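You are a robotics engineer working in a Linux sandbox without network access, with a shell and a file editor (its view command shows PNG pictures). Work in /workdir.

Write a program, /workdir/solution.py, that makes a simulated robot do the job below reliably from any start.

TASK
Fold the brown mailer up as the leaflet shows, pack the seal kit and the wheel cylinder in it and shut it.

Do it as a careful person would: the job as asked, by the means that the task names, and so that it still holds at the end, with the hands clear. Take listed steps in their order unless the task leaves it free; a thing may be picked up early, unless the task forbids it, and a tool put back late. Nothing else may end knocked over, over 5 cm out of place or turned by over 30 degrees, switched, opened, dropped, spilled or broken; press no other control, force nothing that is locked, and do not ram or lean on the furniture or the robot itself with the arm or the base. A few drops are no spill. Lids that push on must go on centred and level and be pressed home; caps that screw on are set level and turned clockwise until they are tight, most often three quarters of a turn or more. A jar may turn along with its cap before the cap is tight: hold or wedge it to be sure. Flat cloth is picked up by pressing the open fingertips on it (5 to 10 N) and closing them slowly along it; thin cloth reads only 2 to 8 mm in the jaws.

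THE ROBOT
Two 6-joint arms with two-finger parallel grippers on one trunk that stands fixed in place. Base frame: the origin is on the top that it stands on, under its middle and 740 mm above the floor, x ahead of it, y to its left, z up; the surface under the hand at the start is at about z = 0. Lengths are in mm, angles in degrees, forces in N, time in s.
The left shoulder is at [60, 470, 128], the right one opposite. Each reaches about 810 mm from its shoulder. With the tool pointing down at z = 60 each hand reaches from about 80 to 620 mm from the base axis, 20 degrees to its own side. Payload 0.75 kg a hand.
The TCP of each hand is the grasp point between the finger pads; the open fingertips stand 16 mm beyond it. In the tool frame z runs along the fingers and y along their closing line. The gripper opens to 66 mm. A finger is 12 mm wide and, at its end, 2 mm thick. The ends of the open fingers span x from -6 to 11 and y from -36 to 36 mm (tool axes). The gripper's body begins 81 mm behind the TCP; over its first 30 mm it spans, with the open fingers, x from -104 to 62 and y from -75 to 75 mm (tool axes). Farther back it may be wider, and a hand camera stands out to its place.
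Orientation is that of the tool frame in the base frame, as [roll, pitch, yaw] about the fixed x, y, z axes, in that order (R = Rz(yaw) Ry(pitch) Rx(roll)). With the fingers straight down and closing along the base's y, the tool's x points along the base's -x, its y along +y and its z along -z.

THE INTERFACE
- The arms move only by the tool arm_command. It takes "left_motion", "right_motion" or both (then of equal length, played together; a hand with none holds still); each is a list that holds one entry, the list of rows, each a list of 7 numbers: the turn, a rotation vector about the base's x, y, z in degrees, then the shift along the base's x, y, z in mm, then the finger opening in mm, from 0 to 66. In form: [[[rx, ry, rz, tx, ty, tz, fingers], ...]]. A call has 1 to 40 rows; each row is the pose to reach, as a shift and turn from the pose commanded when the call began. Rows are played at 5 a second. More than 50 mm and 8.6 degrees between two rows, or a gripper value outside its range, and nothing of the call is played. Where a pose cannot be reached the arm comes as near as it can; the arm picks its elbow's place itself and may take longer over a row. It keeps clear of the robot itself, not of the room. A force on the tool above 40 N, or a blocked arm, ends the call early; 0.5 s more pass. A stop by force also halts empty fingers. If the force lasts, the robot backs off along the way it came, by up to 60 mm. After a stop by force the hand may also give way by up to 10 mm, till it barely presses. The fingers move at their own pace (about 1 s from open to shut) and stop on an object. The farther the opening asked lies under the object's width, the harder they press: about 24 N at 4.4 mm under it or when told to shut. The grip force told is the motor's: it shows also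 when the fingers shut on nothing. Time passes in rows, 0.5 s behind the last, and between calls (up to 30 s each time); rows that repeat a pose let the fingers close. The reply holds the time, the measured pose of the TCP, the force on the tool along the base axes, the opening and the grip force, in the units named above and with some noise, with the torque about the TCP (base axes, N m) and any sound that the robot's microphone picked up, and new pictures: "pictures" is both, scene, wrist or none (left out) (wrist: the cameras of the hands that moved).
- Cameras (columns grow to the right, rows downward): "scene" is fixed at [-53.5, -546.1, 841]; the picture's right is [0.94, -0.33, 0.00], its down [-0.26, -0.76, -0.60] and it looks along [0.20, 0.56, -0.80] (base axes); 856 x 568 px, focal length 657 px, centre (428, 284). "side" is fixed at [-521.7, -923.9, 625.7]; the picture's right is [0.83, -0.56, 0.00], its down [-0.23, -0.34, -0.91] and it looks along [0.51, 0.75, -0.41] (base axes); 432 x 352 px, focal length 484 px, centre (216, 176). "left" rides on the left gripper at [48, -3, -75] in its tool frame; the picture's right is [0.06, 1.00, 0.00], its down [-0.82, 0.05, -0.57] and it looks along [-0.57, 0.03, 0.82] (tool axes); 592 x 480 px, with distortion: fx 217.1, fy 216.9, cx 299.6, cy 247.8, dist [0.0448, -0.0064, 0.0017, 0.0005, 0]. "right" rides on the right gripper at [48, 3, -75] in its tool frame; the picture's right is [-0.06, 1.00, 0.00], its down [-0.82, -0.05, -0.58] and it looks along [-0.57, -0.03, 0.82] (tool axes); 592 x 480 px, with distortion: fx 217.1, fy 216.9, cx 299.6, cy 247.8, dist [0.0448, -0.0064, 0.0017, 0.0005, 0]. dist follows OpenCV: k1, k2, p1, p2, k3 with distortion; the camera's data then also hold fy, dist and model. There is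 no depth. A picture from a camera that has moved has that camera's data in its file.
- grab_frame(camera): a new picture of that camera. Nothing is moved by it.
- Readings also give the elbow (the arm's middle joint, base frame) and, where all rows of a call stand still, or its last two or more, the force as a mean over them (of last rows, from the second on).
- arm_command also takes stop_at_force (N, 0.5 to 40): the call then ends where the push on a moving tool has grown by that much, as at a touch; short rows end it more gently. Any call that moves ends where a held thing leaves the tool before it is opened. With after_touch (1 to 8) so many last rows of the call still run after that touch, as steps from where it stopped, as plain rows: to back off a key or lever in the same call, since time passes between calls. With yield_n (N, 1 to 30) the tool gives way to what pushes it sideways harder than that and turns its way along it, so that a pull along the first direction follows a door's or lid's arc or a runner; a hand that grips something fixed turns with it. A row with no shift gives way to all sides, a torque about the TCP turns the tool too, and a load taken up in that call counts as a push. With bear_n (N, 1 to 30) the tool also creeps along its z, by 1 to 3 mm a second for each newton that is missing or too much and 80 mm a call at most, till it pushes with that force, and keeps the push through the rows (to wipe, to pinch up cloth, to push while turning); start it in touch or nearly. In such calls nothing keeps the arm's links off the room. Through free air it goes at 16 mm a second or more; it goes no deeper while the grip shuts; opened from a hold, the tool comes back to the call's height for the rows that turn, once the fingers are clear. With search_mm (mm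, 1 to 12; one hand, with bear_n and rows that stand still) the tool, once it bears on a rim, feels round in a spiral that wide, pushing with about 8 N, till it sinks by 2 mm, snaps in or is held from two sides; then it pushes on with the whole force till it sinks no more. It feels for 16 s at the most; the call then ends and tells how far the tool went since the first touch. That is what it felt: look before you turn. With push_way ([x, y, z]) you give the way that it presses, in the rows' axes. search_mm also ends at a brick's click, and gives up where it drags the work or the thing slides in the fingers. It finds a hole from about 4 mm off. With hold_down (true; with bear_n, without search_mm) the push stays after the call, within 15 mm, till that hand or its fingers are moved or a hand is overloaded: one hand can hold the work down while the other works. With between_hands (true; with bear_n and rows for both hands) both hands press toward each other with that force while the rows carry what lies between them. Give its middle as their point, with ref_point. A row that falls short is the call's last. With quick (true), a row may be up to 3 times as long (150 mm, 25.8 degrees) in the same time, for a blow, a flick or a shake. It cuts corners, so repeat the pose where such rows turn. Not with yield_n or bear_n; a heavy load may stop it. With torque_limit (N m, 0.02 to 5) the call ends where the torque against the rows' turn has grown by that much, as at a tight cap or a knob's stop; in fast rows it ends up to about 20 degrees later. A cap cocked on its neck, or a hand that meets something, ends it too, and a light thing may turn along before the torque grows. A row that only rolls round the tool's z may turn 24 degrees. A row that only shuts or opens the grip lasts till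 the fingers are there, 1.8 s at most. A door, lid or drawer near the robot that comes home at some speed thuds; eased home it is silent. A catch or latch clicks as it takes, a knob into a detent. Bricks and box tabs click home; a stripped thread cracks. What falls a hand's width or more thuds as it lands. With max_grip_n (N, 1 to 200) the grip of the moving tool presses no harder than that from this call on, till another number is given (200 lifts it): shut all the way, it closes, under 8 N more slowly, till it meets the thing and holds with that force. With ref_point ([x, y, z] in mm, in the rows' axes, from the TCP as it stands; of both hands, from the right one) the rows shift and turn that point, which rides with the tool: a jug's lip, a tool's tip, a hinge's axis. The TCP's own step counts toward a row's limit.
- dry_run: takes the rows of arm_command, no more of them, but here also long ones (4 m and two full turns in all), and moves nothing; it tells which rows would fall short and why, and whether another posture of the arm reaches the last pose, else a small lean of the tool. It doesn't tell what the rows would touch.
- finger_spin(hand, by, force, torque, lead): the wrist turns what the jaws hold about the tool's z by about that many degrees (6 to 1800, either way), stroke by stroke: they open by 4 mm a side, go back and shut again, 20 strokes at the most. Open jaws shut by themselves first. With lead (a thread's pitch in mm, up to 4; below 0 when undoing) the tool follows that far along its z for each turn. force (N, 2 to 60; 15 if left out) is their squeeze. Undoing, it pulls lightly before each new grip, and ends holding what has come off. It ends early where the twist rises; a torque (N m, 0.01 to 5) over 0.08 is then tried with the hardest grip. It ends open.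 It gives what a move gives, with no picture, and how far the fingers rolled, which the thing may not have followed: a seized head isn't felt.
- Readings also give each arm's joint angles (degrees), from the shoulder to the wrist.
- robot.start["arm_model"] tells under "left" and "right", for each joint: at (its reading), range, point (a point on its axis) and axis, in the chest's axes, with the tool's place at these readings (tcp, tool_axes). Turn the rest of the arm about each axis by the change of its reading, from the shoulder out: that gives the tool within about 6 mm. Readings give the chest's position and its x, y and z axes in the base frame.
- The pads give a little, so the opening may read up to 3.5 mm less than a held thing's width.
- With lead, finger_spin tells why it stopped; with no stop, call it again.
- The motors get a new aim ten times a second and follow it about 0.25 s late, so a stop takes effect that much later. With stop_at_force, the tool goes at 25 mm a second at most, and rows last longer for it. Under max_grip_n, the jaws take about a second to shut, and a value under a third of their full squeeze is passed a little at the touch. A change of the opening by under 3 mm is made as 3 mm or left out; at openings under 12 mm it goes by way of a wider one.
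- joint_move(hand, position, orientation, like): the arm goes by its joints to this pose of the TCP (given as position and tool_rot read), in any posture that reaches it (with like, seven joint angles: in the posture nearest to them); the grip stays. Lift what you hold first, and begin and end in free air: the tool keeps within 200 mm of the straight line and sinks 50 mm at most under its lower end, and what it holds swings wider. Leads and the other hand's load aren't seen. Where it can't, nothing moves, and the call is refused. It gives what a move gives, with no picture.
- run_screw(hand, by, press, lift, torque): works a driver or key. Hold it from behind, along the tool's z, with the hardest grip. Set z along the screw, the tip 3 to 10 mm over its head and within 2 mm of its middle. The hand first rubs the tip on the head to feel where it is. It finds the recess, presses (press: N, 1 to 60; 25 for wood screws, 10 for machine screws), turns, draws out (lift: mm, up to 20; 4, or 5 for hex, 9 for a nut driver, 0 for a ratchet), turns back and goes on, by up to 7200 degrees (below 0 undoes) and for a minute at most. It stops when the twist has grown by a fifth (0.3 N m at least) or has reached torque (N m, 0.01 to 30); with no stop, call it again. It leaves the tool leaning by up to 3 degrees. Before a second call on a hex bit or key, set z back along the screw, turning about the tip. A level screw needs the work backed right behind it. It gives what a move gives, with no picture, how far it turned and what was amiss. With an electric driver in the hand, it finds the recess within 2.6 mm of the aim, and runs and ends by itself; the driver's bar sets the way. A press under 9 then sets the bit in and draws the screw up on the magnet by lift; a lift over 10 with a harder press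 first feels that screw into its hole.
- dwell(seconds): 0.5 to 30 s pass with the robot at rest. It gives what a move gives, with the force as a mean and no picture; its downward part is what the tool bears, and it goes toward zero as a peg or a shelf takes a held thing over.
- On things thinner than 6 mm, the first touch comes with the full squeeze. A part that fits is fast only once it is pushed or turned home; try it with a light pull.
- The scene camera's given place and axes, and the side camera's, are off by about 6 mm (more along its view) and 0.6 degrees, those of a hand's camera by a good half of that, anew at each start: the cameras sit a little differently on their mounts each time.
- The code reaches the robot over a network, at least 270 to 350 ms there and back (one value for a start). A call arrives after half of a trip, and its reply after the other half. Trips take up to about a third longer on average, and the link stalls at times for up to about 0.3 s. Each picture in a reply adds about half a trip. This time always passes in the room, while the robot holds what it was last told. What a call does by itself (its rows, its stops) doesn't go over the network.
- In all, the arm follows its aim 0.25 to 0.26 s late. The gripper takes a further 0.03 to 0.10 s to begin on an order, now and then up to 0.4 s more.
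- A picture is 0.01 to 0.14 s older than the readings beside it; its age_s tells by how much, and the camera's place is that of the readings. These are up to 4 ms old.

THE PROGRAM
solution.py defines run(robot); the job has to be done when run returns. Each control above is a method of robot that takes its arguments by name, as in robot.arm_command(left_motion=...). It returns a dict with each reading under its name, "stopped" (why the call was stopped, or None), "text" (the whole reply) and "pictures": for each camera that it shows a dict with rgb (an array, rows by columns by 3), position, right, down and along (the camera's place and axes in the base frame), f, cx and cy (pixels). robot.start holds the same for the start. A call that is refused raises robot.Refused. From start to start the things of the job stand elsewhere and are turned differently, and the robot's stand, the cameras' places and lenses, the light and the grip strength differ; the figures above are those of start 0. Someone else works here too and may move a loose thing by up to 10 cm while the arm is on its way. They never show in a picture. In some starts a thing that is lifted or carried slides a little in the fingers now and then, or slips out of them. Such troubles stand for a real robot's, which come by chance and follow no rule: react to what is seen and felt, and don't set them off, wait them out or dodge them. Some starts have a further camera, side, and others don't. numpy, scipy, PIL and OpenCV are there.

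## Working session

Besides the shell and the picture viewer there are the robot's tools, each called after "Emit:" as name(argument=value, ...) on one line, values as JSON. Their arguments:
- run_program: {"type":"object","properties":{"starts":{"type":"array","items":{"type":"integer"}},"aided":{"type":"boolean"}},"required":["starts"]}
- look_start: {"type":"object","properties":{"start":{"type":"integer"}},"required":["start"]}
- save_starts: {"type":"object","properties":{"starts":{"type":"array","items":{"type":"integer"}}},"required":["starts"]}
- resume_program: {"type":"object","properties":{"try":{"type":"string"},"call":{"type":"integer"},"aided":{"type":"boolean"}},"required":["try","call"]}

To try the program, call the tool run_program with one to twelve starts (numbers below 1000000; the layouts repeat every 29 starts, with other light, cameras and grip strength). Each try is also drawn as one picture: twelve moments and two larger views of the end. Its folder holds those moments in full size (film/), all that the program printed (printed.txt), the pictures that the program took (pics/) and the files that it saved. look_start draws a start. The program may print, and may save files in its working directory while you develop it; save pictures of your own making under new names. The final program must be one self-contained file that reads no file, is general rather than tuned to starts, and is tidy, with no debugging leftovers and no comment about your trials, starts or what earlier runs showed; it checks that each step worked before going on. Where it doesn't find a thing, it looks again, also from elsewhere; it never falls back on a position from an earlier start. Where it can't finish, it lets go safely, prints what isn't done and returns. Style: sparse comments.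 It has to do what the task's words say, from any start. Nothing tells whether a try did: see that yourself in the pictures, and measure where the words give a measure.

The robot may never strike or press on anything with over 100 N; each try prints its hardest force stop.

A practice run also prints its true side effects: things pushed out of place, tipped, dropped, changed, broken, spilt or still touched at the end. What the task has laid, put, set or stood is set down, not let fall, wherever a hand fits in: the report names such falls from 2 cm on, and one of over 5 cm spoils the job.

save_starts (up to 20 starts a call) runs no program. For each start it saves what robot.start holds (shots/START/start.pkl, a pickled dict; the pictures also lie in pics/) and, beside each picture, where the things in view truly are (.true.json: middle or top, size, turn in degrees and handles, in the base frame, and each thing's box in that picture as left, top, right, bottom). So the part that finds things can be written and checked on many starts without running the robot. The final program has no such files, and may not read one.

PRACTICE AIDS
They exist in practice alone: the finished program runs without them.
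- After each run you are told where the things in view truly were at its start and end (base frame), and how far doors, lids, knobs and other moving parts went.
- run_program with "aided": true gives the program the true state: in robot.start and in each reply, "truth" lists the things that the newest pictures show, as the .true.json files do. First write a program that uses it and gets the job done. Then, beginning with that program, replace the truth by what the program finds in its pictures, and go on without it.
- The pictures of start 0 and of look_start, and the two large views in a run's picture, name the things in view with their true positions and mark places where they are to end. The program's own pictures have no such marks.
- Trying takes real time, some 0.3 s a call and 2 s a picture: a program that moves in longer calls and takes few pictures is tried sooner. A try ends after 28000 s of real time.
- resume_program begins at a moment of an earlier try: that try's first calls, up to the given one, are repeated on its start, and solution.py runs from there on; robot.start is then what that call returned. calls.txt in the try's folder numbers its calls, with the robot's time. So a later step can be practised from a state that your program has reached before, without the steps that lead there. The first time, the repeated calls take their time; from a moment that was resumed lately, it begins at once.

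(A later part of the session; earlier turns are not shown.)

```bash
cd /workdir; cat dev/job.py
```

```text
TOUR = [((285, 280, 210, 35, 0, -35), (295, 10, 190, 70, 5, -65)), ((195, 215, 135, 180, 55, -150), (135, -50, 100, 115, 15, -85)),
        ((235, 190, 140, -80, 55, 135), (155, -95, 110, 160, 45, -110)), ((105, 270, 150, -60, 55, -140), (215, -35, 110, 40, 35, 155)),
        ((140, 255, 105, 5, 45, 180), (315, 45, 185, 125, 40, 25)), ((245, 290, 130, -135, 35, -10), (215, -95, 160, 75, 45, -10))]
def start(b):
    """Finds the blank, and from pictures of it the errors of the arms and of the cameras."""
    def overview():
        v = take_view(b, 'scene', (.1, .01)); return v if find_flat(v, A(150, 150, 0), (200, 180)) else None
    for _ in range(3):
        b.rigs = {k: Guess(np.zeros(18), SCENE_DOUBT if k == 'scene' else ARM_DOUBT) for k in ('left', 'right', 'scene')}
        first = overview(); views = [first] if first else []; place = Guess(first.place.x if first else (150, 150, 0), (60, 60, 30))
        for poses in TOUR:
            b.go({h: h.swing(A(*k[:3]), aim(*k[3:]), 66) for h, k in zip(b.hands, poses)}, speed=42, turn=7.8)
            for h in b.hands:
                h.learn(); v = take_view(b, h.name, (.35, .1))
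                if find_flat(v, place.x, (40, 12) if views else (200, 180)):
                    if not views: place = Guess(v.place.x, (60, 60, 30))
                    views.append(v); flat = calibrate(views, place); h.real = h.kin.warped(b.rigs[h.name].x)
                else: log('  tour miss', h.name, support([v]))
        last = first and overview()
        if last and np.abs(last.place.x - place.x).max() > 4 or min(sum(v.hand is h for v in views) for h in b.hands) < 4: log('  again'); continue
        pin(b, place)
        refine(views, flat, (3, 3)); good, seen = support(views)
        if good > .85 * seen: break
    else: raise Failed
    for h in b.hands: h.real = h.kin.warped(b.rigs[h.name].x)
    log('  cal', place.x, good, seen, *(b.rigs[k].x for k in b.rigs), np.sqrt(np.mean([v.own.x ** 2 for v in views], 0)) * 10)
    b.rigs = {k: Guess(g.x, 1e-3) for k, g in b.rigs.items()}; b.box.p, b.box.yaw = A(*place.x[:2], 0), place.x[2]
DEPTH = cv2.distanceTransform(np.uint8(PANEL_MAP >= 0), cv2.DIST_L2, 5)
def depth(P):
    """How far points lie from the flat blank's edges, slits and slots, in which a fingertip would wedge."""
    u, v = np.clip(P[..., :2] + CHART, 0, 499).astype(int).T; slot = np.hypot(np.maximum(np.abs(P[..., 0]) - 12, 0), np.abs(P[..., 1]) - 83)
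    return np.minimum(DEPTH[v, u].T, slot)
def drag(b, x, y, goal, hands, tol):
    """Moves the flat blank with hands that press on it already. It takes two to turn it. It draws back early and goes forward late."""
    m = b.box
    for _ in range(4):
        yaw = goal if len(hands) > 1 else m.yaw
        if abs(yaw - m.yaw) < tol * .42 and np.linalg.norm(A(x, y, 0) - m.p) < tol or min(depth(m.local(h.tip())) for h in hands) < 11: break
        spot = {h: (m.local(h.tip()), h.aimed()[0] - h.tip()) for h in hands}
        turn, step = (yaw - m.yaw) * 1.12, (A(x, y, 0) - m.p) * 1.05; n = int(max(abs(turn) / 3, np.linalg.norm(step) / 10)) + 1
        pace = lambda t: A(t if turn < 8 else t * t if step[0] > 0 else 1 - (1 - t) ** 3, t, t)
        def at(p, lead, t):
            shift = step * pace(t) + Rz(m.yaw + turn * t) @ p - m.way(*p)
            return m.at(*p) + shift + lead * (1 - t, 1 - t, 1) + unit(shift) * 7 * t,
        before = A(*m.p[:2], m.yaw); b.go({h: [at(*spot[h], k / n) for k in range(1, n + 1)] for h in hands}, bear_n=8, **DOWNWARD); show(b, 'moved', *hands)
        look(b, place=A(x, y, yaw), was=before)
SPOTS = np.array([p for p in grid(range(-100, 260, 10), range(-210, 211, 10), (3,)) if depth(p) > 16])
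def plan_drag(b, goal):
    """The longest stage toward a pose for which both hands find spots to press on, far enough apart. Returns its end and the spots."""
    m, L, R = b.box, b.L, b.R; turn = goal[2] - m.yaw
    for part in [f for f in (1, .85, .7, .5, .35, .2) if abs(turn) * f < 52] + [0]:
        yaw = m.yaw + turn * part; end = A(min(goal[0], 372 - 280 * np.cos(np.radians(max(abs(yaw) - 16, 0)))), goal[1], 0)
        P = np.array([SPOTS @ Rz(m.yaw).T + m.p, SPOTS @ Rz(yaw).T + end]); x, y = P[..., 0], P[..., 1]; slip = (P[1] - P[0]) @ Rz((m.yaw + yaw) / 2)
        safe = np.minimum(depth(SPOTS + .17 * slip), depth(SPOTS + .35 * slip)) > 13; far = np.linalg.norm(P[..., :2] - L.kin.point[0][:2], axis=2).min(0)
        left = safe & (far > 215) & ((x > 70) & (x < 280) & (np.hypot(x, y) > 170)).all(0); right = safe & ((x > 135) & (x < 285) & (np.abs(y - 50) < 75)).all(0)
        if not part: return A(*end[:2], yaw), {L: SPOTS[(999 * left - np.linalg.norm(SPOTS, axis=1)).argmax()]}
        gap = np.where(left[:, None] & right, (y[:, :, None] - y[:, None]).min(0), 0)
        i, j = np.unravel_index((gap + (gap > 165) * (200 + 1.3 * np.minimum(far, 275)[:, None])).argmax(), gap.shape)
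        if gap[i, j] > 165: return A(*end[:2], yaw), {L: SPOTS[i], R: SPOTS[j]}
def turn1(b):
    """Slides the flat blank to where the left hand can get at its flaps."""
    m = b.box; stance = {b.L: aim(-10, 0, 0), b.R: aim(108, 30, 0)}; goal = A(*STATIONS['back']); b.station = 'back'
    for k in range(10):
        turn = (goal[2] - m.yaw + 180) % 360 - 180; m.yaw = goal[2] - turn
        if abs(turn) < 4 + k / 3 and np.linalg.norm(m.p[:2] - goal[:2]) < 10 + k: return
        end, spots = plan_drag(b, goal); goals = lambda: {h: (m.at(*p), stance[h]) for h, p in spots.items()}; log('  stage', end, *spots.values())
        b.go({h: h.swing(p + 90 * UP, Q, 0) for h, (p, Q) in goals().items()}); before = m.p; look(b)
        if np.linalg.norm(m.p - before) > 15: continue
        try: hold(b, goals(), 6, 'drag'); drag(b, *end, list(spots), 6 if abs(end[2] - goal[2]) < 1 else 14); let_go(b, spots, 70); look(b)
        except Blocked:
            for h in spots: back_out(b, h)
            look(b, place=end, was=A(*m.p[:2], m.yaw))
    raise Failed
def flip(b, h, hinge, out, length, Q, to=36):
    """Bends a flat flap up: one fingertip presses on the card by the crease, the jaws draw the other against the flap's edge,
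    and the hand turns about the crease. Q gives the hand for each tilt."""
    off = pad(Q(15), 66); other = lambda: h.tip(TIP - (off - TIP) * h.width() / 66); mine = lambda: h.tip(TIP + (off - TIP) * h.width() / 66); tilt = 1.8
    def tell(t): log('   ', t, 'out', b.box.local(mine()), 'in', b.box.local(other()), 'tilt %.1f' % tilt, 'F', (h.get('force') @ Rz(b.box.yaw)).round(), 'w', h.width(), h.get('gripper_force'))
    for gap in A(0, 4, 8) + (2.5 if give(h) > .45 else 5):
        touch(b, h, hinge + out * (length + gap), Q(7), off); table = mine()[2]
        if table < .7: break
    force = float(np.interp(give(h), (.3, .6), (11, 14))); p = h.aimed(off)[0] + 2 * UP; b.go({h: [(p, Q(7)), (p - 2 * out, Q(tilt))]}, off=off, hold=0); b.go({h: [(None,)]}, hold=6, bear_n=force, **DOWNWARD); tell('down'); card = other()[2]
    for _ in range(5):
        miss = mine()[2] - table - max(0, other()[2] - card)
        if -.3 < miss < .4: break
        tilt += (miss - .1) * .7; b.go({h: [(None, Q(tilt))]}, off=2 * TIP - off, hold=2, bear_n=force, **DOWNWARD)
    b.go({h: [(None, None, 45)]}, hold=4, max_grip_n=force * .7); tell('nip')
    p, R = h.true(); pivot = (hinge + 1.5 * UP - p) @ R
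    if h.width() > 54.5:
        b.go({h: [(h.aimed(pivot)[0] - 11 * out, Q(tilt - to))]}, off=pivot, turn=4, bear_n=force * .75, hold=0, **DOWNWARD); tell('flip'); peek(b, 'flip', h.name)
    p, R = h.tip(pivot), h.aimed()[1]; rock = lambda a: rotv(out * a) @ R
    b.go({h: [(p + 10 * UP, None, min(66, h.width() + 4)), (p + 17 * UP, rock(14), 66), (p + 22 * UP, rock(-14)), (p + 60 * UP + 14 * out, Q(0))]}, off=pivot, speed=12, hold=0, max_grip_n=200); b.resync(h)
FLAPS = dict(innerR=(A(-28, -160), 90, 63, 90), front=(A(-51.5, -38), 0, 65.1, -90), tuck=(A(216.1, -22), 180, 58.1, 90), innerL=(A(-10, 160), -90, 63, -90))
def raise_edge(b, h, name):
    """Sees to it that a finger fits under the edge of a flap."""
    m = b.box; at, heading, length, roll = FLAPS[name]; roll = roll if h is b.L else -90
    Q = lambda t: m.aim(heading, t, roll); off = pad(Q(15), 66); out = lambda: -m.way(*Rz(heading)[:, 0]); flat = at - length * Rz(heading)[:2, 0]; raised = lambda: m.on(name, *flat, 0)[2] > 6.5
    if raised(): return
    travel(b, h, (m.at(*flat, 60) + 10 * out(), Q(6)), grip=66, off=off); look(b)
    for k in range(3):
        flip(b, h, m.at(*at, 0), out(), length + 2 * k, Q); look(b, **{name: 13})
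        if raised(): return
    raise Blocked
def scoop(b, h, name, flat, heading, roll, skew=0):
    """Gets the lower finger under the raised edge of a flap."""
    raise_edge(b, h, name); m = b.box; R = m.aim(heading + skew, 40, roll); off = pad(R, 66); out = -m.way(*Rz(heading)[:, 0]); edge = m.on(name, *flat, 0); edge[2] = max(edge[2] * .3 + 1.5, edge[2] - 18)
    travel(b, h, (edge + 12 * out + 60 * UP + 20 * out * (edge[2] > 10), R), grip=66, off=off)
    b.go({h: [(edge + 12 * out + 12 * UP,)]}, off=off, speed=14); b.settle({h: (edge + 10 * out + 5 * UP, R)}, off=off, n=1, tol=0); b.settle({h: (edge + 6 * out, R)}, off=off, n=2); show(b, 'low', h, off=off)
    b.go({h: [(edge - 17 * out,)]}, off=off, speed=6); show(b, 'under', h, off=off)
def flips(b):
    travel(b, b.R, (A(300, -150, 150), aim(90, 20, 0)))
    for name in ('innerR', 'front', 'tuck'): raise_edge(b, b.L, name)
def crease(b, h, name, at, a0, forces):
    """Folds a wall over nearly flat, as its crease springs back by half."""
    m = b.box; follow(b, h, arc(at, a0, 140), tries=0); p0 = h.tip(); way = m.way(-.3 * PANELS[name][2][0], 0, -.95); angles = np.arange(175, 120, -5)
    try:
        for f in forces:
            b.go({h: [(None,)]}, hold=7, bear_n=f, push_way=[*map(float, way)]); got = np.interp(h.tip()[2], [at(a)[0][2] for a in angles], angles)
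            peek(b, 'deep%d' % f, 'scene', **{name: 160}); log('    got', got, 'F', h.get('force'), m.local(h.tip()))
            if got >= 159: break
        h.sunk(h.tip() - p0 + way * (f - 8) * give(h))
    except Blocked: pass
    b.go({h: arc(at, 150, 75, 12)})
def hold_outer(b, u):
    m, R = b.box, b.R; Q = m.aim(85 if u < 0 else 97, 45, 0)
    if b.holding(R, u): return
    let_go(b, [R]); travel(b, R, (m.at(u, -155, 70), Q)); look(b); hold(b, {R: (m.at(u, -141, 3), Q)}, 18, u); look(b)
def chain(a): return dict(back=a, lid=a * .2, tuck=12)
def back_up(b):
    m, L = b.box, b.L; hold_outer(b, -8); scoop(b, L, 'tuck', (274.2, -22), 180, 90); Q = L.aimed()[1]; off = pad(Q, 66); at = lambda a: (m.on('tuck', 254, -22, 0, **chain(a)), Q)
    b.go({L: arc(at, m.angle['back'] + 2, 58, 6)}, off=off, speed=15); peek(b, 'up', 'scene', **chain(58))
    b.go({L: arc(at, 58, 22, 6) + [(at(20)[0] + m.way(45, 0, 0),)]}, off=off, speed=20); look(b, back=27, lid=1, tuck=10)
def back_over(b):
    """Lifts the lid with the finger deep under the tuck flap, so that its tip need not cross a crease, then slides down to the back wall."""
    m, L = b.box, b.L; hold_outer(b, -8); k = dict(m.angle); a0 = max(67, k['back'] - 6); stance = blend(m, 110, 170, (180, 48, 180), (180, 32, 180)); Q = stance(a0)
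    at = lambda a: face(m, 'lid', np.interp(a, (95, 135), (129, 124)), -60, stance(a))(0, back=a); along, up = Q @ unit([.33, 0, -1]), Q @ unit([1, 0, .33])
    def lift(t):
        now = dict(back=k['back'] + (a0 - k['back']) * t, lid=k['lid'] + 9 * t); P = np.array([m.on(n, u, -30, 0, **now) for n, u in (('lid', 199 + 4 * t), ('lid', 216), ('tuck', 274))])
        return P[0] + up * ((P - P[0]) @ up).min() - 9 * Q[:, 0], Q
    if k['back'] < 62:
        p = lift(0)[0] - 9 * up; travel(b, L, (p + 80 * along - 13 * up, Q)); b.go({L: [(p,)]}, speed=15); peek(b, 'under', 'scene')
        b.go({L: [lift(t) for t in np.linspace(0, 1, 7)]}, speed=15); peek(b, 'up', 'scene', back=a0, lid=9)
    else: travel(b, L, (at(a0)[0] + m.way(50, 0, 10), Q))
    b.go({L: [at(a0)]}, speed=12); peek(b, 'down', 'scene', back=66, lid=4, tuck=14)
    crease(b, L, 'back', at, a0, (20, 23, 25, 26)); b.go({L: [(at(75)[0] + m.way(30, 0, 0),)]}); b.resync(L); look(b, back=93, lid=1, bearL=-38, bearR=-38)
def turn2(b):
    m, L, R = b.box, b.L, b.R; let_go(b, [R], 70); travel(b, R, (A(270, -110, 150), aim(90, 30, 0)))
    pose = lambda: (m.on('tuck', 250, 5), rotv(m.way(0, 90 - m.angle['back'] - m.angle['lid'] - m.angle['tuck'], 0)) @ m.aim(-90, 14, 0))
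    if L.tip()[2] < 200 and m.local(L.tip())[0] > 50: travel(b, L, (m.at(130, -30, 255), m.aim(-150, 20, 60)))
    elif L.tip()[2] < 200: travel(b, L, (m.at(-70, 40, 265), pose()[1]))
    carry(b, L, pose, 'front', 14); travel(b, L, (m.at(-110, 40, 230), m.aim(-45, 10, -45)), grip=36)
def front_up(b):
    m, L = b.box, b.L; hold_outer(b, 6); scoop(b, L, 'front', (-116.6, -38), 0, -90, skew=-18); Q = L.aimed()[1]; off = pad(Q, 66); at = lambda a: (m.on('front', -100, -38, -5 * min(a / 45, 1), front=a), Q)
    follow(b, L, arc(at, 5, 92), off, tries=0); peek(b, 'up', 'scene', front=90)
    b.go({L: arc(at, 92, 40) + [(at(40)[0] + m.way(-30, 10, 5),), (at(40)[0] + m.way(-30, 10, 40),)]}, off=off); look(b, front=48)
def front_over(b):
    m, L = b.box, b.L; hold_outer(b, 6); at = lambda a: face(m, 'front', np.interp(a, (95, 135), (-104, -111)), -62, blend(m, 60, 170, (-32, 42, -160), (-26, 30, -160)))(a); a0 = max(m.angle['front'] - 3, 35); p, Q = at(a0)
    travel(b, L, (p + m.way(-22, 15, 50), Q), (p + m.way(-22, 5, 3), Q)); b.go({L: [(p,)]}, speed=12); peek(b, 'ready')
    crease(b, L, 'front', at, a0, (22, 24, 25, 26)); b.go({L: [(at(75)[0] + m.way(-20, 10, 60),)]}); b.resync(L); look(b, front=93, fearL=-38, fearR=-38)
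def hold_in(b, s, v, force):
    """Straddles the front wall and presses on the floor with the inner finger."""
    h = s.hold; Q = s.aim(-114, 22, 197) if s.k > 0 else s.aim(-136, 12, 198); p = s.at(-30, v, 3); off = finger(Q, s.way(1, 0, 0), 66)
    if b.holding(h, v): return
    if h in b.holds: b.go({h: [(h.tip() + 25 * UP,)]}, speed=15); b.resync(h)
    else: travel(b, h, (p + s.way(-75, 40, 100), Q), (p + s.way(-8, 0, 74), Q), grip=66, off=off); look(b)
    hold(b, {h: (s.at(-30, v, 3), Q)}, force, v); look(b)
def hold_ears(b, s): hold_in(b, s, *((14, 20) if s.k > 0 else (47, 20)))
def hold_side(b, s): hold_in(b, s, *((40, 18) if s.k > 0 else (47, 20)))
def hold_left(b):
    m = b.box; let_go(b, [b.R], 70); travel(b, b.R, (A(270, -110, 150), aim(90, 30, 0)))
    carry(b, b.L, lambda: (m.on('front', -92, 15), rotv(m.way(0, -4, 0)) @ m.aim(-90, 25, 180)), 'R', front=86)
def sweep(b, s, name, e, stance, more=()):
    """Sweeps an ear round from the side with the inner face of one finger, low down, so that its wall does not lean."""
    h = s.work; hold_ears(b, s)
    def at(a, r, z, w):
        Q = stance(a); side = finger(Q, s.way(e, 0, 0), w) - TIP
        return s.at(e * (51.5 - r * np.sin(np.radians(a))), -88 - r * np.cos(np.radians(a)), z) - Q @ side, Q, w
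    p, Q, _ = at(-68, 45, 17, 60); travel(b, h, (p + s.way(-15 * e, -70, 50), Q), (p + s.way(0, -40, 8), Q), grip=60); b.go({h: [(p,)]}, speed=12); peek(b, 'ready')
< truncated lines 179-260 >
...let_go(b, [R], 120); look(b)
BOARD = 12
GOODS = {KIT: dict(along=4, tilt=14, lean=0, width=46, v=-23), CYLINDER: dict(along=-17, tilt=2, lean=5, width=26, v=32)}
def sight(b, name, near, reach): return locate(take_view(b, 'right', SLACK['right']), name, near, reach)
def in_tray(m, p): return (np.abs(m.local(p)[:2]) < (54, 86)).all()
def seek(b, name):
    """Looks for a thing outside the tray, from several places."""
    for p in (A(210, -170, 210), A(150, -260, 210), A(290, -270, 210), A(230, -50, 240), A(170, -130, 150)):
        travel(b, b.R, (A(*b.R.tip()[:2], max(b.R.tip()[2], 170)), b.R.aimed()[1]), (p, aim(90, 0, 0)), grip=66)
        found = [k for k in sight(b, name, A(180, -130, BOARD), 290) if not in_tray(b.box, k[0])]; log('  seek', name, found[:1])
        if found: return found[0]
def seek_inside(b, name):
    """Looks into the tray for a thing that has slipped from the fingers."""
    m, h = b.box, b.R; travel(b, h, (A(*h.tip()[:2], 150), h.aimed()[1]), (m.at(-10, 0, 130), grasp(KIT, m.yaw)), grip=66); look(b)
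    for p, yaw in sight(b, name, m.at(0, 0, 3), 90):
        if in_tray(m, p) and (name == KIT or np.linalg.norm(p - m.at(0, GOODS[KIT]['v'], 3)) > 15): return p, yaw
def awkward(b, p, R, width):
    """The cost of a pose of the right hand: how far its wrist rolls, and how near it comes to the pole, the arm's foot and the mailer."""
    q = b.R.real.solve(p, R); F = layout(A(*b.box.p[:2], b.box.yaw), b.box.angle.values()); rim = np.einsum('nij,nj->ni', F[0][RIM_PANEL, :, :2], RIM_AT) + F[1][RIM_PANEL]
    room = lambda P: min(np.linalg.norm(P - np.clip(P, *np.transpose(part)), axis=1).min() for part in HAND_BODY)
    gap = min(room((P - p) @ R) - r for P, r in ((np.linspace((0, 0, 50), (-45, 0, 330), 20), 46), (b.R.kin.point[0] * grid([1], [1], (.3, .7, 1)), 75), (rim, 0)))
    x, y, back = (TIP - (rim - p) @ R).T; rub = np.min([7 + back / 3 - np.abs(x), width / 2 + 2 + .44 * back - np.abs(y), back, 90 - back], 0).max()
    return 9999 if q is None else abs(q[5]) + 20 * max(0, abs(q[5]) - 150) + 12 * max(0, 30 - gap) + 60 * max(0, rub)
def grasp(name, yaw, lean=0): return Rz(yaw) @ rotv([GOODS[name]['lean'] + lean, 0, 0]) @ aim(0, GOODS[name]['tilt'], 180)
def laden(h, name): return -6 < h.width() - GOODS[name]['width'] < 19
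def pick(b, name, p, yaw):
    """Takes a thing across its width, beside its middle, with the fingertips close to its foot. Returns how high above it they are, or None."""
    h, k = b.R, GOODS[name]; along, opening = k['along'], k['width'] + 17; spot = lambda z, a=0: p + Rz(yaw + a) @ A(along, 0, z)
    def cost(turn, lean):
        R = grasp(name, yaw + turn, lean); askew = in_tray(b.box, p) and np.cos(np.radians(yaw + turn - b.box.yaw)) < .85
        return awkward(b, spot(4, turn) - R @ TIP, R, opening) + 8 * abs(lean) + 999 * askew
    least, turn, lean = min((cost(turn, lean), turn, lean) for turn in (0, 180) for lean in (0, 8, -8, 16, -16)); log('  stance', least, turn, lean)
    if least > 900: return None
    yaw += turn; above = lambda z: (spot(z), grasp(name, yaw, lean)); travel(b, h, above(160), grip=66)
    for z, doubt in ((115, 30), (72, 15), (72, 15), (72, 15)):
        b.go({h: [above(z)]}, speed=20); h.learn(); found = sight(b, name, p, 45); log('  sight', z, found[:1])
        if not found or np.linalg.norm(found[0][0] - p) > doubt: return None
        p, yaw = found[0][0], yaw + (found[0][1] - yaw + 90) % 180 - 90
        if z > 100: continue
        b.go({h: [(*above(72), opening), above(34)]}, speed=14); b.settle({h: above(32)}); b.go({h: [above(12)]}, speed=8); sink(b, h, -4); high = h.tip()[2] - p[2]
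        if -5 < high < 7: break
        if high < 0: p[2] = 0
        else: along += 3 * np.sign(along)
    else: b.go({h: [above(115)]}, speed=20); return None
    b.settle({h: (h.tip() + 1.5 * UP, above(0)[1])}, n=1); b.go({h: [(None, None, 0)]}, hold=7); show(b, 'grip', h)
    if not laden(h, name): b.go({h: [(None, None, opening)] * 4 + [above(115)]}, speed=20); return None
    b.load = name; b.go({h: [(h.aimed()[0] + 130 * UP,)]}, speed=15); peek(b, 'lifted', 'right')
    return high + 3
def set_down(b, h, z):
    """Lowers what the hand holds till it rests, and lets go."""
    sink(b, h, z); show(b, 'down', h); peek(b, 'down', 'right'); b.go({h: [(None, None, min(66, h.width() + 12))]}, hold=4); b.load = None; b.go({h: [(h.aimed()[0] + 90 * UP,)]}, speed=15)
def stow(b, name, low):
    """Carries the held thing into the tray. Tells whether it got there."""
    m, h, k = b.box, b.R, GOODS[name]; shift = 0; pose = lambda z: (m.at(k['along'] - shift, k['v'], 3 + low + z), grasp(name, m.yaw))
    for _ in range(3):
        try:
            p, Q = pose(85); way = [(A(*h.tip()[:2], 140), h.aimed()[1]), (p + m.way(-10, -60, 30), Q), (p, Q)]
            travel(b, h, *way[2 * in_tray(m, h.tip()):]); look(b)
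            if not laden(h, name): return False
            b.settle({h: pose(80)}); shift = slide(take_view(b, 'right', SLACK['right']), name, h.tip() - m.way(k['along'], 0, low), m.yaw); log('  slide', shift)
            b.settle({h: pose(72)}, n=2); b.go({h: [pose(24)]}, speed=12); b.settle({h: pose(20)}, n=1, tol=2); b.go({h: [pose(9)]}, speed=6)
            if not laden(h, name): return False
            set_down(b, h, low - 3); return True
        except Blocked:
            if not b.load: return True
            b.go({h: [(A(*h.tip()[:2], 120),)]}, speed=12)
    raise Failed
def put(b, name):
    """Packs a thing. One that slips into the tray is taken up and set down again, where the fingers fit in."""
    h = b.R; slipped, tries_inside = False, 0
    for _ in range(7):
        found = seek(b, name) or slipped and seek_inside(b, name)
        if not found: continue
        tries_inside += in_tray(b.box, found[0])
        if tries_inside > 2: return print('The %s slipped from the fingers, and lies in the tray as it fell.' % name)
        try: low = pick(b, name, *found)
        except Blocked: low = None; back_out(b, h)
        if low is not None and laden(h, name) and stow(b, name, low): return
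        slipped |= bool(b.load); b.load = None
    raise Failed
def pack(b):
    m, h = b.box, b.R
    for name in GOODS:
        if name not in b.packed: put(b, name); b.packed.add(name); placed(b, name)
    travel(b, h, (m.at(-50, -60, 130), h.aimed()[1]), (m.at(-60, -200, 150), m.aim(90, 30, 0))); look(b)
def park(b, s): travel(b, s.work, (s.at(-50, -270, 150), s.aim(90, 30, 0)), grip=36)
def grip_wall(b, s):
    """Takes the side wall in the jaws and bears down on it. The other hand lets go of its wall."""
    h = s.work; p, Q = wall_pose(s, 33)
    if b.holding(h, 'wall'): return
    loose(b, Side(b, 'L' if s.k > 0 else 'R')); travel(b, h, (p - 100 * Q[:, 2] + s.way(0, -60, 0), Q), grip=40); clasp(b, h, lambda: wall_pose(s, 33)); b.press([h], 12, 'wall'); show(b, 'wall', h); look(b)
def loose(b, s):
    if b.holding(s.work, 'wall'): unclasp(b, s.work); park(b, s)
def wing(b, s):
    """Turns a wing in with the flank of a finger on its edge, then pinches it flat on the lid."""
    m, h = b.box, s.work; grip_wall(b, Side(b, 'L' if s.k > 0 else 'R')); lid = m.angle['lid']; Q = lambda heading: s.aim(heading, np.interp(heading, (60, 103), (36, 56)), 0)
    def at(a, give, heading):
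        m.angle['lid'] = lid + give; return s.face('wing', 160, -115, Q(heading))(a)
    p, R = at(s.angle('wing') - 16, 0, 90); travel(b, h, (p + s.way(0, -70, 40), R)); b.go({h: [(p,)]}, speed=15); h.learn(); peek(b, 'ready')
    turn = [at(*k) for k in ((15, 7, 88), (30, 12, 76), (45, 15, 62), (60, 13, 55), (75, 8, 60), (88, 3, 76))]; m.angle['lid'] = lid + 2; R = Q(103)
    at = lambda a, w, R=R: (s.on('wing', 168, -111, -2, wing=a) - R @ (finger(R, s.way(-1, 0, 0), w) - TIP), R, w)
    way = [at(*k) for k in ((92, 58), (105, 49), (120, 42), (138, 33), (154, 25))]; lag = steer(b, h, turn + [at(90, w, Q(a)) for w, a in ((19, 80), (38, 82), (58, 86))] + way)
    b.go({h: [(s.on('lid', 168, -42, 3) + lag, R, 0)]}, hold=7); peek(b, 'pinch', h.name, **s.all(wing=175))
    b.go({h: way[::-1] + [(way[0][0] + s.way(0, -50, 30),)]}, speed=14); look(b, **s.all(wing=95, lid=lid + 3))
def astride(m, tilt): return rotv(m.way(0, tilt, 0)) @ m.aim(-90, np.interp(tilt, (-25, 0), (16, 32)), 0)
def tuck_down(b):
    """Folds the tuck flap by pressing down on its edge with the flat of a finger, which leaves the lid standing."""
    m, h = b.box, b.L; grip_wall(b, Side(b, 'R')); Q = m.aim(-31, 63, -90); k = m.angle; under = TIP + A(0, 2 + .44 * 22, 0) * -np.sign(Q[2, 1]) - A(0, 0, 22)
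    at = lambda lid, a: (m.on('tuck', 274, 33, 0, lid=lid, tuck=a) - Q @ (under - TIP), Q); p = at(k['lid'], k['tuck'])[0]
    travel(b, h, (p + m.way(-70, 95, 10), Q), (p + m.way(-55, 50, 14), Q)); look(b); p = at(k['lid'], k['tuck'])[0]
    b.go({h: [(p + m.way(-40, 20, 18),), (p + 14 * UP,)]}); b.settle({h: (p + 10 * UP, Q)}, n=1); peek(b, 'ready')
    way = [at(*k) for k in ((k['lid'], k['tuck']), (k['lid'], 28), (0, 45), (0, 62), (0, 80))] + [(m.on('tuck', 252, 22, -2, lid=0, tuck=a), Q) for a in (98, 115, 135)]
    steer(b, h, way); b.go({h: way[:2:-1] + [(way[3][0] + m.way(-20, 70, 25),)]}, speed=14); look(b, lid=0, tuck=72)
def corner(m, lid, a, tilt, r=29):
    """The jaws astride the crease between lid and tuck flap, the front finger r from it on the flap."""
    Q = astride(m, tilt); y = Q[:, 1] * np.sign(Q[:, 1] @ m.way(1, 0, 0)); p = m.on('tuck', 216 + r, 10, 0, lid=lid, tuck=a); F, t = m.frames(lid=lid)['lid']
    w = (t - p) @ F[:, 2] / (y @ F[:, 2]); return p + y * w / 2, Q, w
def lead_in(b):
    """Takes the corner of lid and tuck flap in the jaws, and leads the flap in behind the front wall."""
    m, h = b.box, b.L; Q = lambda t: astride(m, t); k = m.angle
    at = lambda lid, a, r, t, w, off=1.5: (m.on('tuck', 216 + r, 10, -off, lid=lid, tuck=a) - Q(t) @ (finger(Q(t), m.way(-1, 0, 0), w) - TIP), Q(t), w)
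    p = at(k['lid'], k['tuck'], 36, 0, 66, 18)[0]; travel(b, h, (p + m.way(-15, 140, 10), Q(0)), (p + m.way(0, 110, 10), Q(0)), grip=66); look(b)
    p = at(k['lid'], k['tuck'], 36, 0, 66, 18)[0]; b.go({h: [(p + m.way(0, 80, 10),), (p,)]}); h.learn(); peek(b, 'ready')
    steer(b, h, [at(*k) for k in ((k['lid'] + 4, 82, 36, 4, 66), (6, 100, 32, 10, 60), (6, 120, 29, 16, 46))])
    steer(b, h, [corner(m, lid, 122, tilt) for lid, tilt in ((6, 20), (18, 10), (30, -2), (42, -13), (52, -22), (60, -26), (67, -28))])
def close(b):
    """Shuts the lid, and presses it home with the rear finger. A lid that is nearly shut is only pressed."""
    m, h = b.box, b.L; loose(b, Side(b, 'R')); Q = lambda t: astride(m, t); ajar = m.angle['lid']
    at = lambda a, t, w: (m.on('lid', 190, 10, -1, lid=a) - Q(t) @ (finger(Q(t), m.way(1, 0, 0), w) - TIP), Q(t), w)
    way = [k for k in ((67, -12, 48), (68, 2, 66), (75, 8, 66), (82, 10, 66), (88, 10, 66), (92, 10, 66), (95, 10, 66)) if k[0] > min(ajar, 82)]
    if ajar < 62: lead_in(b)
    else: p = at(ajar, 10, 66)[0]; travel(b, h, (p + 80 * UP, Q(10)), (p + 15 * UP, Q(10)), grip=66)
    steer(b, h, [at(*k) for k in way]); show(b, 'shut', h)
    b.go({h: [(h.tip() + 80 * UP,)]}, speed=10); b.call('dwell', seconds=3); look(b, lid=90, tuck=92, wingL=90, wingR=90)
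def side_steps(end):
    yield ear_b1, end, dict(bear=(30, 130))
    yield ear_b2, end, dict(bear=(82, 130))
    yield ear_f, end, dict(fear=(80, 130))
    yield side_up, end, dict(outer=(20, 80))
    if end == 'R': yield from ((front_upright, end, {}), (back_upright, end, {}))
    yield side_over, end, dict(outer=(82, 100), inner=(70, 115))
STEPS = [(start, '', {}), (turn1, '', {}), (flips, '', {}), (back_up, '', dict(back=(15, 110))), (back_over, '', dict(back=(88, 110))), (turn2, '', {}),
         (front_up, '', dict(front=(30, 110))), (front_over, '', dict(front=(88, 110))), (hold_left, '', {}), *side_steps('R'), (lid_back, 'R', dict(lid=(-40, -7))),
         (cross, '', {}), (flip_left, '', {}), (hold_right, '', {}), *side_steps('L'), (leave, '', {}), (pack, '', {}),
         (wing, 'R', dict(wing=(88, 130))), (wing, 'L', dict(wing=(88, 130))), (tuck_down, '', dict(tuck=(62, 120))), (close, '', dict(lid=(86, 100)))]
MOVERS = dict(back=turn1, front=turn2, R=hold_left, L=cross)
def astray(b):
    if not b.station or b.station == 'back' and b.box.angle['back'] > 12 or b.box.angle['lid'] > 40: return False
    x, y, yaw = STATIONS[b.station]; return max(abs(yaw - b.box.yaw) / 11, np.linalg.norm(A(x, y, 0) - b.box.p) / 30) > (1.6 if b.packed else 1)
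def clear(b):
    for end in 'LR': loose(b, Side(b, end))
    for h in b.hands: let_go(b, [h], 110)
def recover(b, lost, **expect):
    """Draws the hands back and finds the mailer anew, if need be from further off."""
    for k in range(4):
        try:
            if lost: clear(b)
            for h in b.hands:
                if h not in b.holds: back_out(b, h)
            for h, y in zip(b.hands, (330, -90)) if k else ():
                travel(b, h, (A(*h.tip()[:2], max(h.tip()[2], 200)), h.aimed()[1]), (A(190 + 45 * k, y, 240), aim(-90 * np.sign(y), 15, 0)), grip=66)
            return look(b, 30, **expect)
        except Blocked: lost = True
    raise Failed
def perform(b, step, end, goal):
    """Does a step until the creases stand within its goal."""
    s = Side(b, end or 'R'); goal = s.all(**goal); within = lambda: all(lo <= b.box.angle[k] <= hi for k, (lo, hi) in goal.items())
    met = lambda: within() and (step is not side_over or end in b.seated)
    for _ in range(4):
        if goal and met(): return
        try:
            if step not in MOVERS.values() and astray(b): log('  ASTRAY'); clear(b); MOVERS[b.station](b)
            step(b, s) if end else step(b)
            if met(): return
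            log('  NOT MET', {k: round(b.box.angle[k]) for k in goal})
        except Blocked as cause:
            log('  BLOCKED', type(cause).__name__); peek(b, 'blocked', 'scene', 'left', 'right')
            if step is start: raise Failed
            recover(b, isinstance(cause, Lost), **{k: (b.box.angle[k] + lo) / 2 for k, (lo, _) in goal.items()})
    if not (goal and within()): raise Failed
    if not met(): b.seated.add(end); print('A side wall is shut, but its tab was not heard to click.')
def withdraw(b):
    for _ in range(2):
        try:
            if b.load: set_down(b, b.R, 0)
            clear(b)
            for h in b.hands: back_out(b, h)
            return
        except Blocked: continue
def run(robot):
    b = Bot(robot)
    for step, end, goal in STEPS:
        try: perform(b, step, end, goal)
        except (Failed, robot.Refused, np.linalg.LinAlgError):
            todo = ['folding the tray'] * (len(b.seated) < 2) + ['packing the ' + name for name in GOODS if name not in b.packed] + ['shutting the lid']
            print('Stopped at %s. Not done: %s.' % (step.__name__, ', '.join(todo))); break
    withdraw(b)
```

```bash
cd /workdir; sed -n 176,262p dev/job.py
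```

```text
        Q = stance(a); side = finger(Q, s.way(e, 0, 0), w) - TIP
        return s.at(e * (51.5 - r * np.sin(np.radians(a))), -88 - r * np.cos(np.radians(a)), z) - Q @ side, Q, w
    p, Q, _ = at(-68, 45, 17, 60); travel(b, h, (p + s.way(-15 * e, -70, 50), Q), (p + s.way(0, -40, 8), Q), grip=60); b.go({h: [(p,)]}, speed=12); peek(b, 'ready')
    way = [at(*k) for k in ((-50, 26, 17, 60), (-20, 24, 17, 60), (5, 26, 17, 44), (25, 30, 19, 28), (42, 33, 21, 28), (58, 34, 23, 28), (74, 34, 25, 28), (90, 34, 27, 28), *more)]
    follow(b, h, way, tries=1, most=10); peek(b, 'ear', 'scene', **{s.n(name): 145 if more else 90})
    b.go({h: way[:6:-1] + ([(s.at(-22, -102, 30),), (s.at(-25, -130, 90),)] if more else [(s.at(15 * e, -125, 27),), (s.at(10 * e, -170, 70),)])}, speed=20); look(b, **(s.all(fear=85, front=80 if s.k > 0 else 88) if more else s.all(bear=48)))
def ear_b1(b, s): sweep(b, s, 'bear', 1, lambda a: s.aim(85, 53, 0))
def ear_b2(b, s):
    m, h = b.box, s.work; hold_ears(b, s); lean = 80 if s.k > 0 else 90; m.angle['back'] = lean; R0, R1 = ((34, 40, 155), (41, 45, 155)) if s.k > 0 else [(26, 35, 147)] * 2
    at = s.face('bear', 82.5, -121, blend(s, -35, 145, R0, R1), top=26); a0 = s.angle('bear') - 15; p, Q = at(a0)
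    travel(b, h, (p + s.way(-15, -60, 25), Q), (p + s.way(-10, -28, 0), Q)); b.go({h: [(p,)]}, speed=15); peek(b, 'ready')
    follow(b, h, arc(at, a0, 168, 16), tries=1, most=10); peek(b, 'over', 'scene', **s.all(bear=163))
    b.go({h: arc(at, 168, 60, 14) + [(s.at(10, -150, 50),)]}); look(b, **s.all(bear=87, back=lean))
def ear_f(b, s): sweep(b, s, 'fear', -1, blend(s, 90, 150, (78, 50, -8), (91, 48, -8)), [(102, 34, 29, 0), (116, 35, 31, 0), (128, 35, 33, 0), (140, 36, 33, 0), (152, 36, 33, 0), (164, 36, 33, 0), (176, 36, 33, 0)])
def upright(b, s, name):
    """Nudges the front or back wall to just short of upright, where the side wall fits over its ear."""
    m, h = b.box, s.work; hold_side(b, s); Q = s.aim(88, 30, 0) if name == 'front' else s.aim(80, 50, 0); over = {1: 2 if name == 'front' else 5.5, -1: -3}
    def at(a, way):
        if name == 'front': return s.face('front', -102, -58, Q, inner=way < 0)(a)
        return s.face('lid', 200, -60, Q, inner=way < 0)(m.angle['lid'], back=a)
    for _ in range(4):
        a = m.angle[name]; way = np.sign(88 - a); p = at(a - way * (11 if name == 'front' else 5), way)[0]; via = [(p + s.way(0, -75, 50), Q), (p + s.way(0, -20, 30), Q)]
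        if 85.8 < a < (91 if name == 'front' else 90): break
        travel(b, h, *via); b.settle({h: (p, Q)}, n=2); follow(b, h, [at(87.5 + way * over[way], way)], tries=2, most=6, near=1); peek(b, 'nudge', 'scene')
        b.go({h: [(p,)] + via[::-1]}, speed=12); look(b, 5, **{name: 87}); over[way] += np.clip((87.5 - m.angle[name]) * way, -4, 4)
def front_upright(b, s): upright(b, s, 'front')
def back_upright(b, s): upright(b, s, 'back')
def lid_back(b, s):
    """Bends the lid back, out of the hands' way."""
    m, h = b.box, s.work; hold_side(b, s); Q = s.aim(38, 42, 150); k = dict(m.angle); mix = lambda name, to, t: k[s.n(name)] + (to - k[s.n(name)]) * t
    at = lambda t: (s.on('wing', 188, -100, 7, lid=mix('lid', -42, t), wing=mix('wing', -28, t)), Q)
    travel(b, h, (at(-.25)[0] + s.way(0, -10, 0), Q)); b.go({h: [at(t) for t in np.linspace(0, 1, 5)]}, speed=15); peek(b, 'bent', 'scene', lid=-40, wingR=-25)
    b.go({h: [at(t) for t in (.75, .5, .25, 0)] + [(s.at(0, -130, 150),)]}, speed=15); look(b, **s.all(lid=-14, wing=-3))
def curl(a): return dict(outer=a, top=6 + a * .06, inner=10 + a * .2)
def side_up(b, s):
    h = s.work; b.clicks = 0; hold_side(b, s); scoop(b, h, s.n('inner'), (-6, -223 * s.k), 90 * s.k, -90 * s.k); Q = h.aimed()[1]; off = pad(Q, 66); at = lambda a: (s.on('inner', -6, -200, 0, **curl(a)), Q)
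    b.go({h: arc(at, s.angle('outer') + 2, 74, 8)}, off=off, speed=15); peek(b, 'up', 'scene', **s.all(**curl(74)))
    b.go({h: arc(at, 74, 25, 8) + [(at(25)[0] + s.way(0, -45, z),) for z in (0, 90)]}, off=off, speed=20); look(b, **s.all(**curl(36)))
def straddle(s, tilt): return rotv(s.m.way(0, np.interp(tilt, (12, 32), (-15, -5)), 0)) @ s.aim(90, tilt, 90)
def side_over(b, s):
    """Rolls the side flap over the ears with open jaws. The first push is close to the creases, or only one of the two would fold.
    A flap that has sprung half open again is taken up from where it is."""
    m, h = b.box, s.work; hold_side(b, s); Q = lambda t: straddle(s, t); lead = lambda w: finger(Q(0), s.way(0, 1, 0), w); bent = s.angle('top') + s.angle('inner')
    def at(outer, g, lever, tilt, w):
        top = min(g - 27, 96); return s.on('inner', -10, -160 - lever, 0, outer=outer, top=top, inner=g - top) - Q(tilt) @ (lead(w) - TIP), Q(tilt), w
    way = [(80, 35, 27, 10, 66), (90, 45, 25, 10, 66), (90, 65, 29, 12, 66), (90, 85, 36, 12, 66), (90, 103, 43, 12, 64), (90, 120, 48, 12, 56), (90, 135, 50, 10, 48), (90, 147, 50, 8, 40), (90, 155, 49, 6, 33)]
    if bent < 75:
        e = s.on('inner', -10, -223, 0); top = lambda a: s.on('inner', -10, -223, 0, **curl(a)) + s.way(0, -6, -13)
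        travel(b, h, (e + s.way(0, -60, 60), s.aim(90, 12, 0)), (e + s.way(0, -40, 0), Q(8)), (e + s.way(0, -25, -13), Q(8)), grip=66, off=lead(66)); h.learn()
        b.go({h: [(top(a),) for a in np.linspace(s.angle('outer'), 75, 4)]}, off=lead(66), speed=15); look(b, **s.all(**curl(75)))
    elif bent < 165 or s.angle('outer') < 80:
        rear = lambda a, lever, t, w: (s.on('outer', -10, -88 - lever, 0, outer=a) + Q(t) @ (lead(w) - TIP), Q(t), w); a = s.angle('outer'); way = way[5 + (bent > 125):]; p, R, _ = rear(a - 12, 54, 32, 66)
        travel(b, h, (p + s.way(0, -65, 60), R), (p + s.way(0, -35, 8), R), grip=66); h.learn()
        steer(b, h, [rear(*k) for k in ((a, 54, 32, 66), (a / 2 + 45, 52, 32, 66), (90, 50, 32, 66), (90, 43, 20, 58))])
    else: travel(b, h, (s.at(-10, -85, 110), Q(4)), grip=40); b.settle({h: (s.at(-10, -85, 80), Q(4))}, n=2); b.go({h: [(s.at(-10, -85, 19),)]}, speed=12); way = []
    lag = steer(b, h, [at(*k) for k in way[:-4]]) + steer(b, h, [at(*k) for k in way[-4:]], m.way(1, 0, 0), renew=False)
    b.go({h: [(s.at(-10, -85, 24) + lag * A(1, 1, 0), Q(2), 0)]}, hold=8, renew=False); peek(b, 'pinch', h.name, **s.all(outer=90, top=76, inner=103, fear=90, bear=90)); show(b, 'pinch', h)
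    seat(b, s); sprung = [] if s.end in b.seated else [s.all(outer=53, top=56, inner=45), s.all(outer=50, top=45, inner=72)]
    if sprung: travel(b, h, (s.at(-10, -110, 165), Q(4)), (s.at(-10, -230, 130), s.aim(90, 45, 0)), grip=66)
    look(b, others=sprung, **s.all(outer=90, top=76, inner=103, fear=90, bear=90))
def seat(b, s):
    """Pinches the side wall shut, lifting if its tab catches on the floor. Then the jaws slide down it with a lighter grip, which drags the tab into its slot."""
    h = s.work; move = lambda by, *rest, **kw: b.go({h: [(h.aimed()[0] + by, *rest)]}, renew=False, **kw)
    for k, (grip, force) in enumerate(((12, 23), (13.5, 26), (11, 24))):
        if k:
            move(0, hold=3, max_grip_n=7)
            for _ in range(3): move((26 - h.tip()[2]) * UP, speed=8)
            move(0, hold=5, max_grip_n=200)
        for _ in range(4):
            if h.width() > 10.5: move(4 * UP, hold=3); show(b, 'lift', h)
        move(0, straddle(s, -2), hold=3, max_grip_n=grip)
        try: move(0, hold=7, bear_n=force, **DOWNWARD)
        except Blocked: pass
        peek(b, 'bear', h.name, **s.all(top=80, inner=99)); show(b, 'bear', h)
        if b.clicks: b.seated.add(s.end); break
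    move(15 * UP, speed=8, hold=0); move(0, None, 34, hold=3); move(80 * UP, straddle(s, 6), speed=15, hold=0, max_grip_n=200); b.resync(h)
def wall_pose(s, lean): return s.at(-8, -83.5, 44), rotv(s.m.way(0, -lean, 0)) @ s.aim(90, 0, 90)
def cross(b):
    m, s = b.box, Side(b, 'R'); let_go(b, [b.L], 110); travel(b, b.L, (m.at(-30, 120, 190), b.L.aimed()[1]), grip=66)
    carry(b, b.R, lambda: wall_pose(s, 16), 'L'); park(b, s)
def flip_left(b): raise_edge(b, b.L, 'innerL')
def hold_right(b):
    travel(b, b.L, (b.box.at(-20, 230, 150), b.box.aim(-90, 30, 0))); hold_ears(b, Side(b, 'L'))
def leave(b):
    L, R, m = b.L, b.R, b.box; travel(b, L, (m.at(-40, 230, 190), m.aim(-90, 20, 0))); let_go(b, [R], 120); look(b)
BOARD = 12
GOODS = {KIT: dict(along=4, tilt=14, lean=0, width=46, v=-23), CYLINDER: dict(along=-17, tilt=2, lean=5, width=26, v=32)}
```

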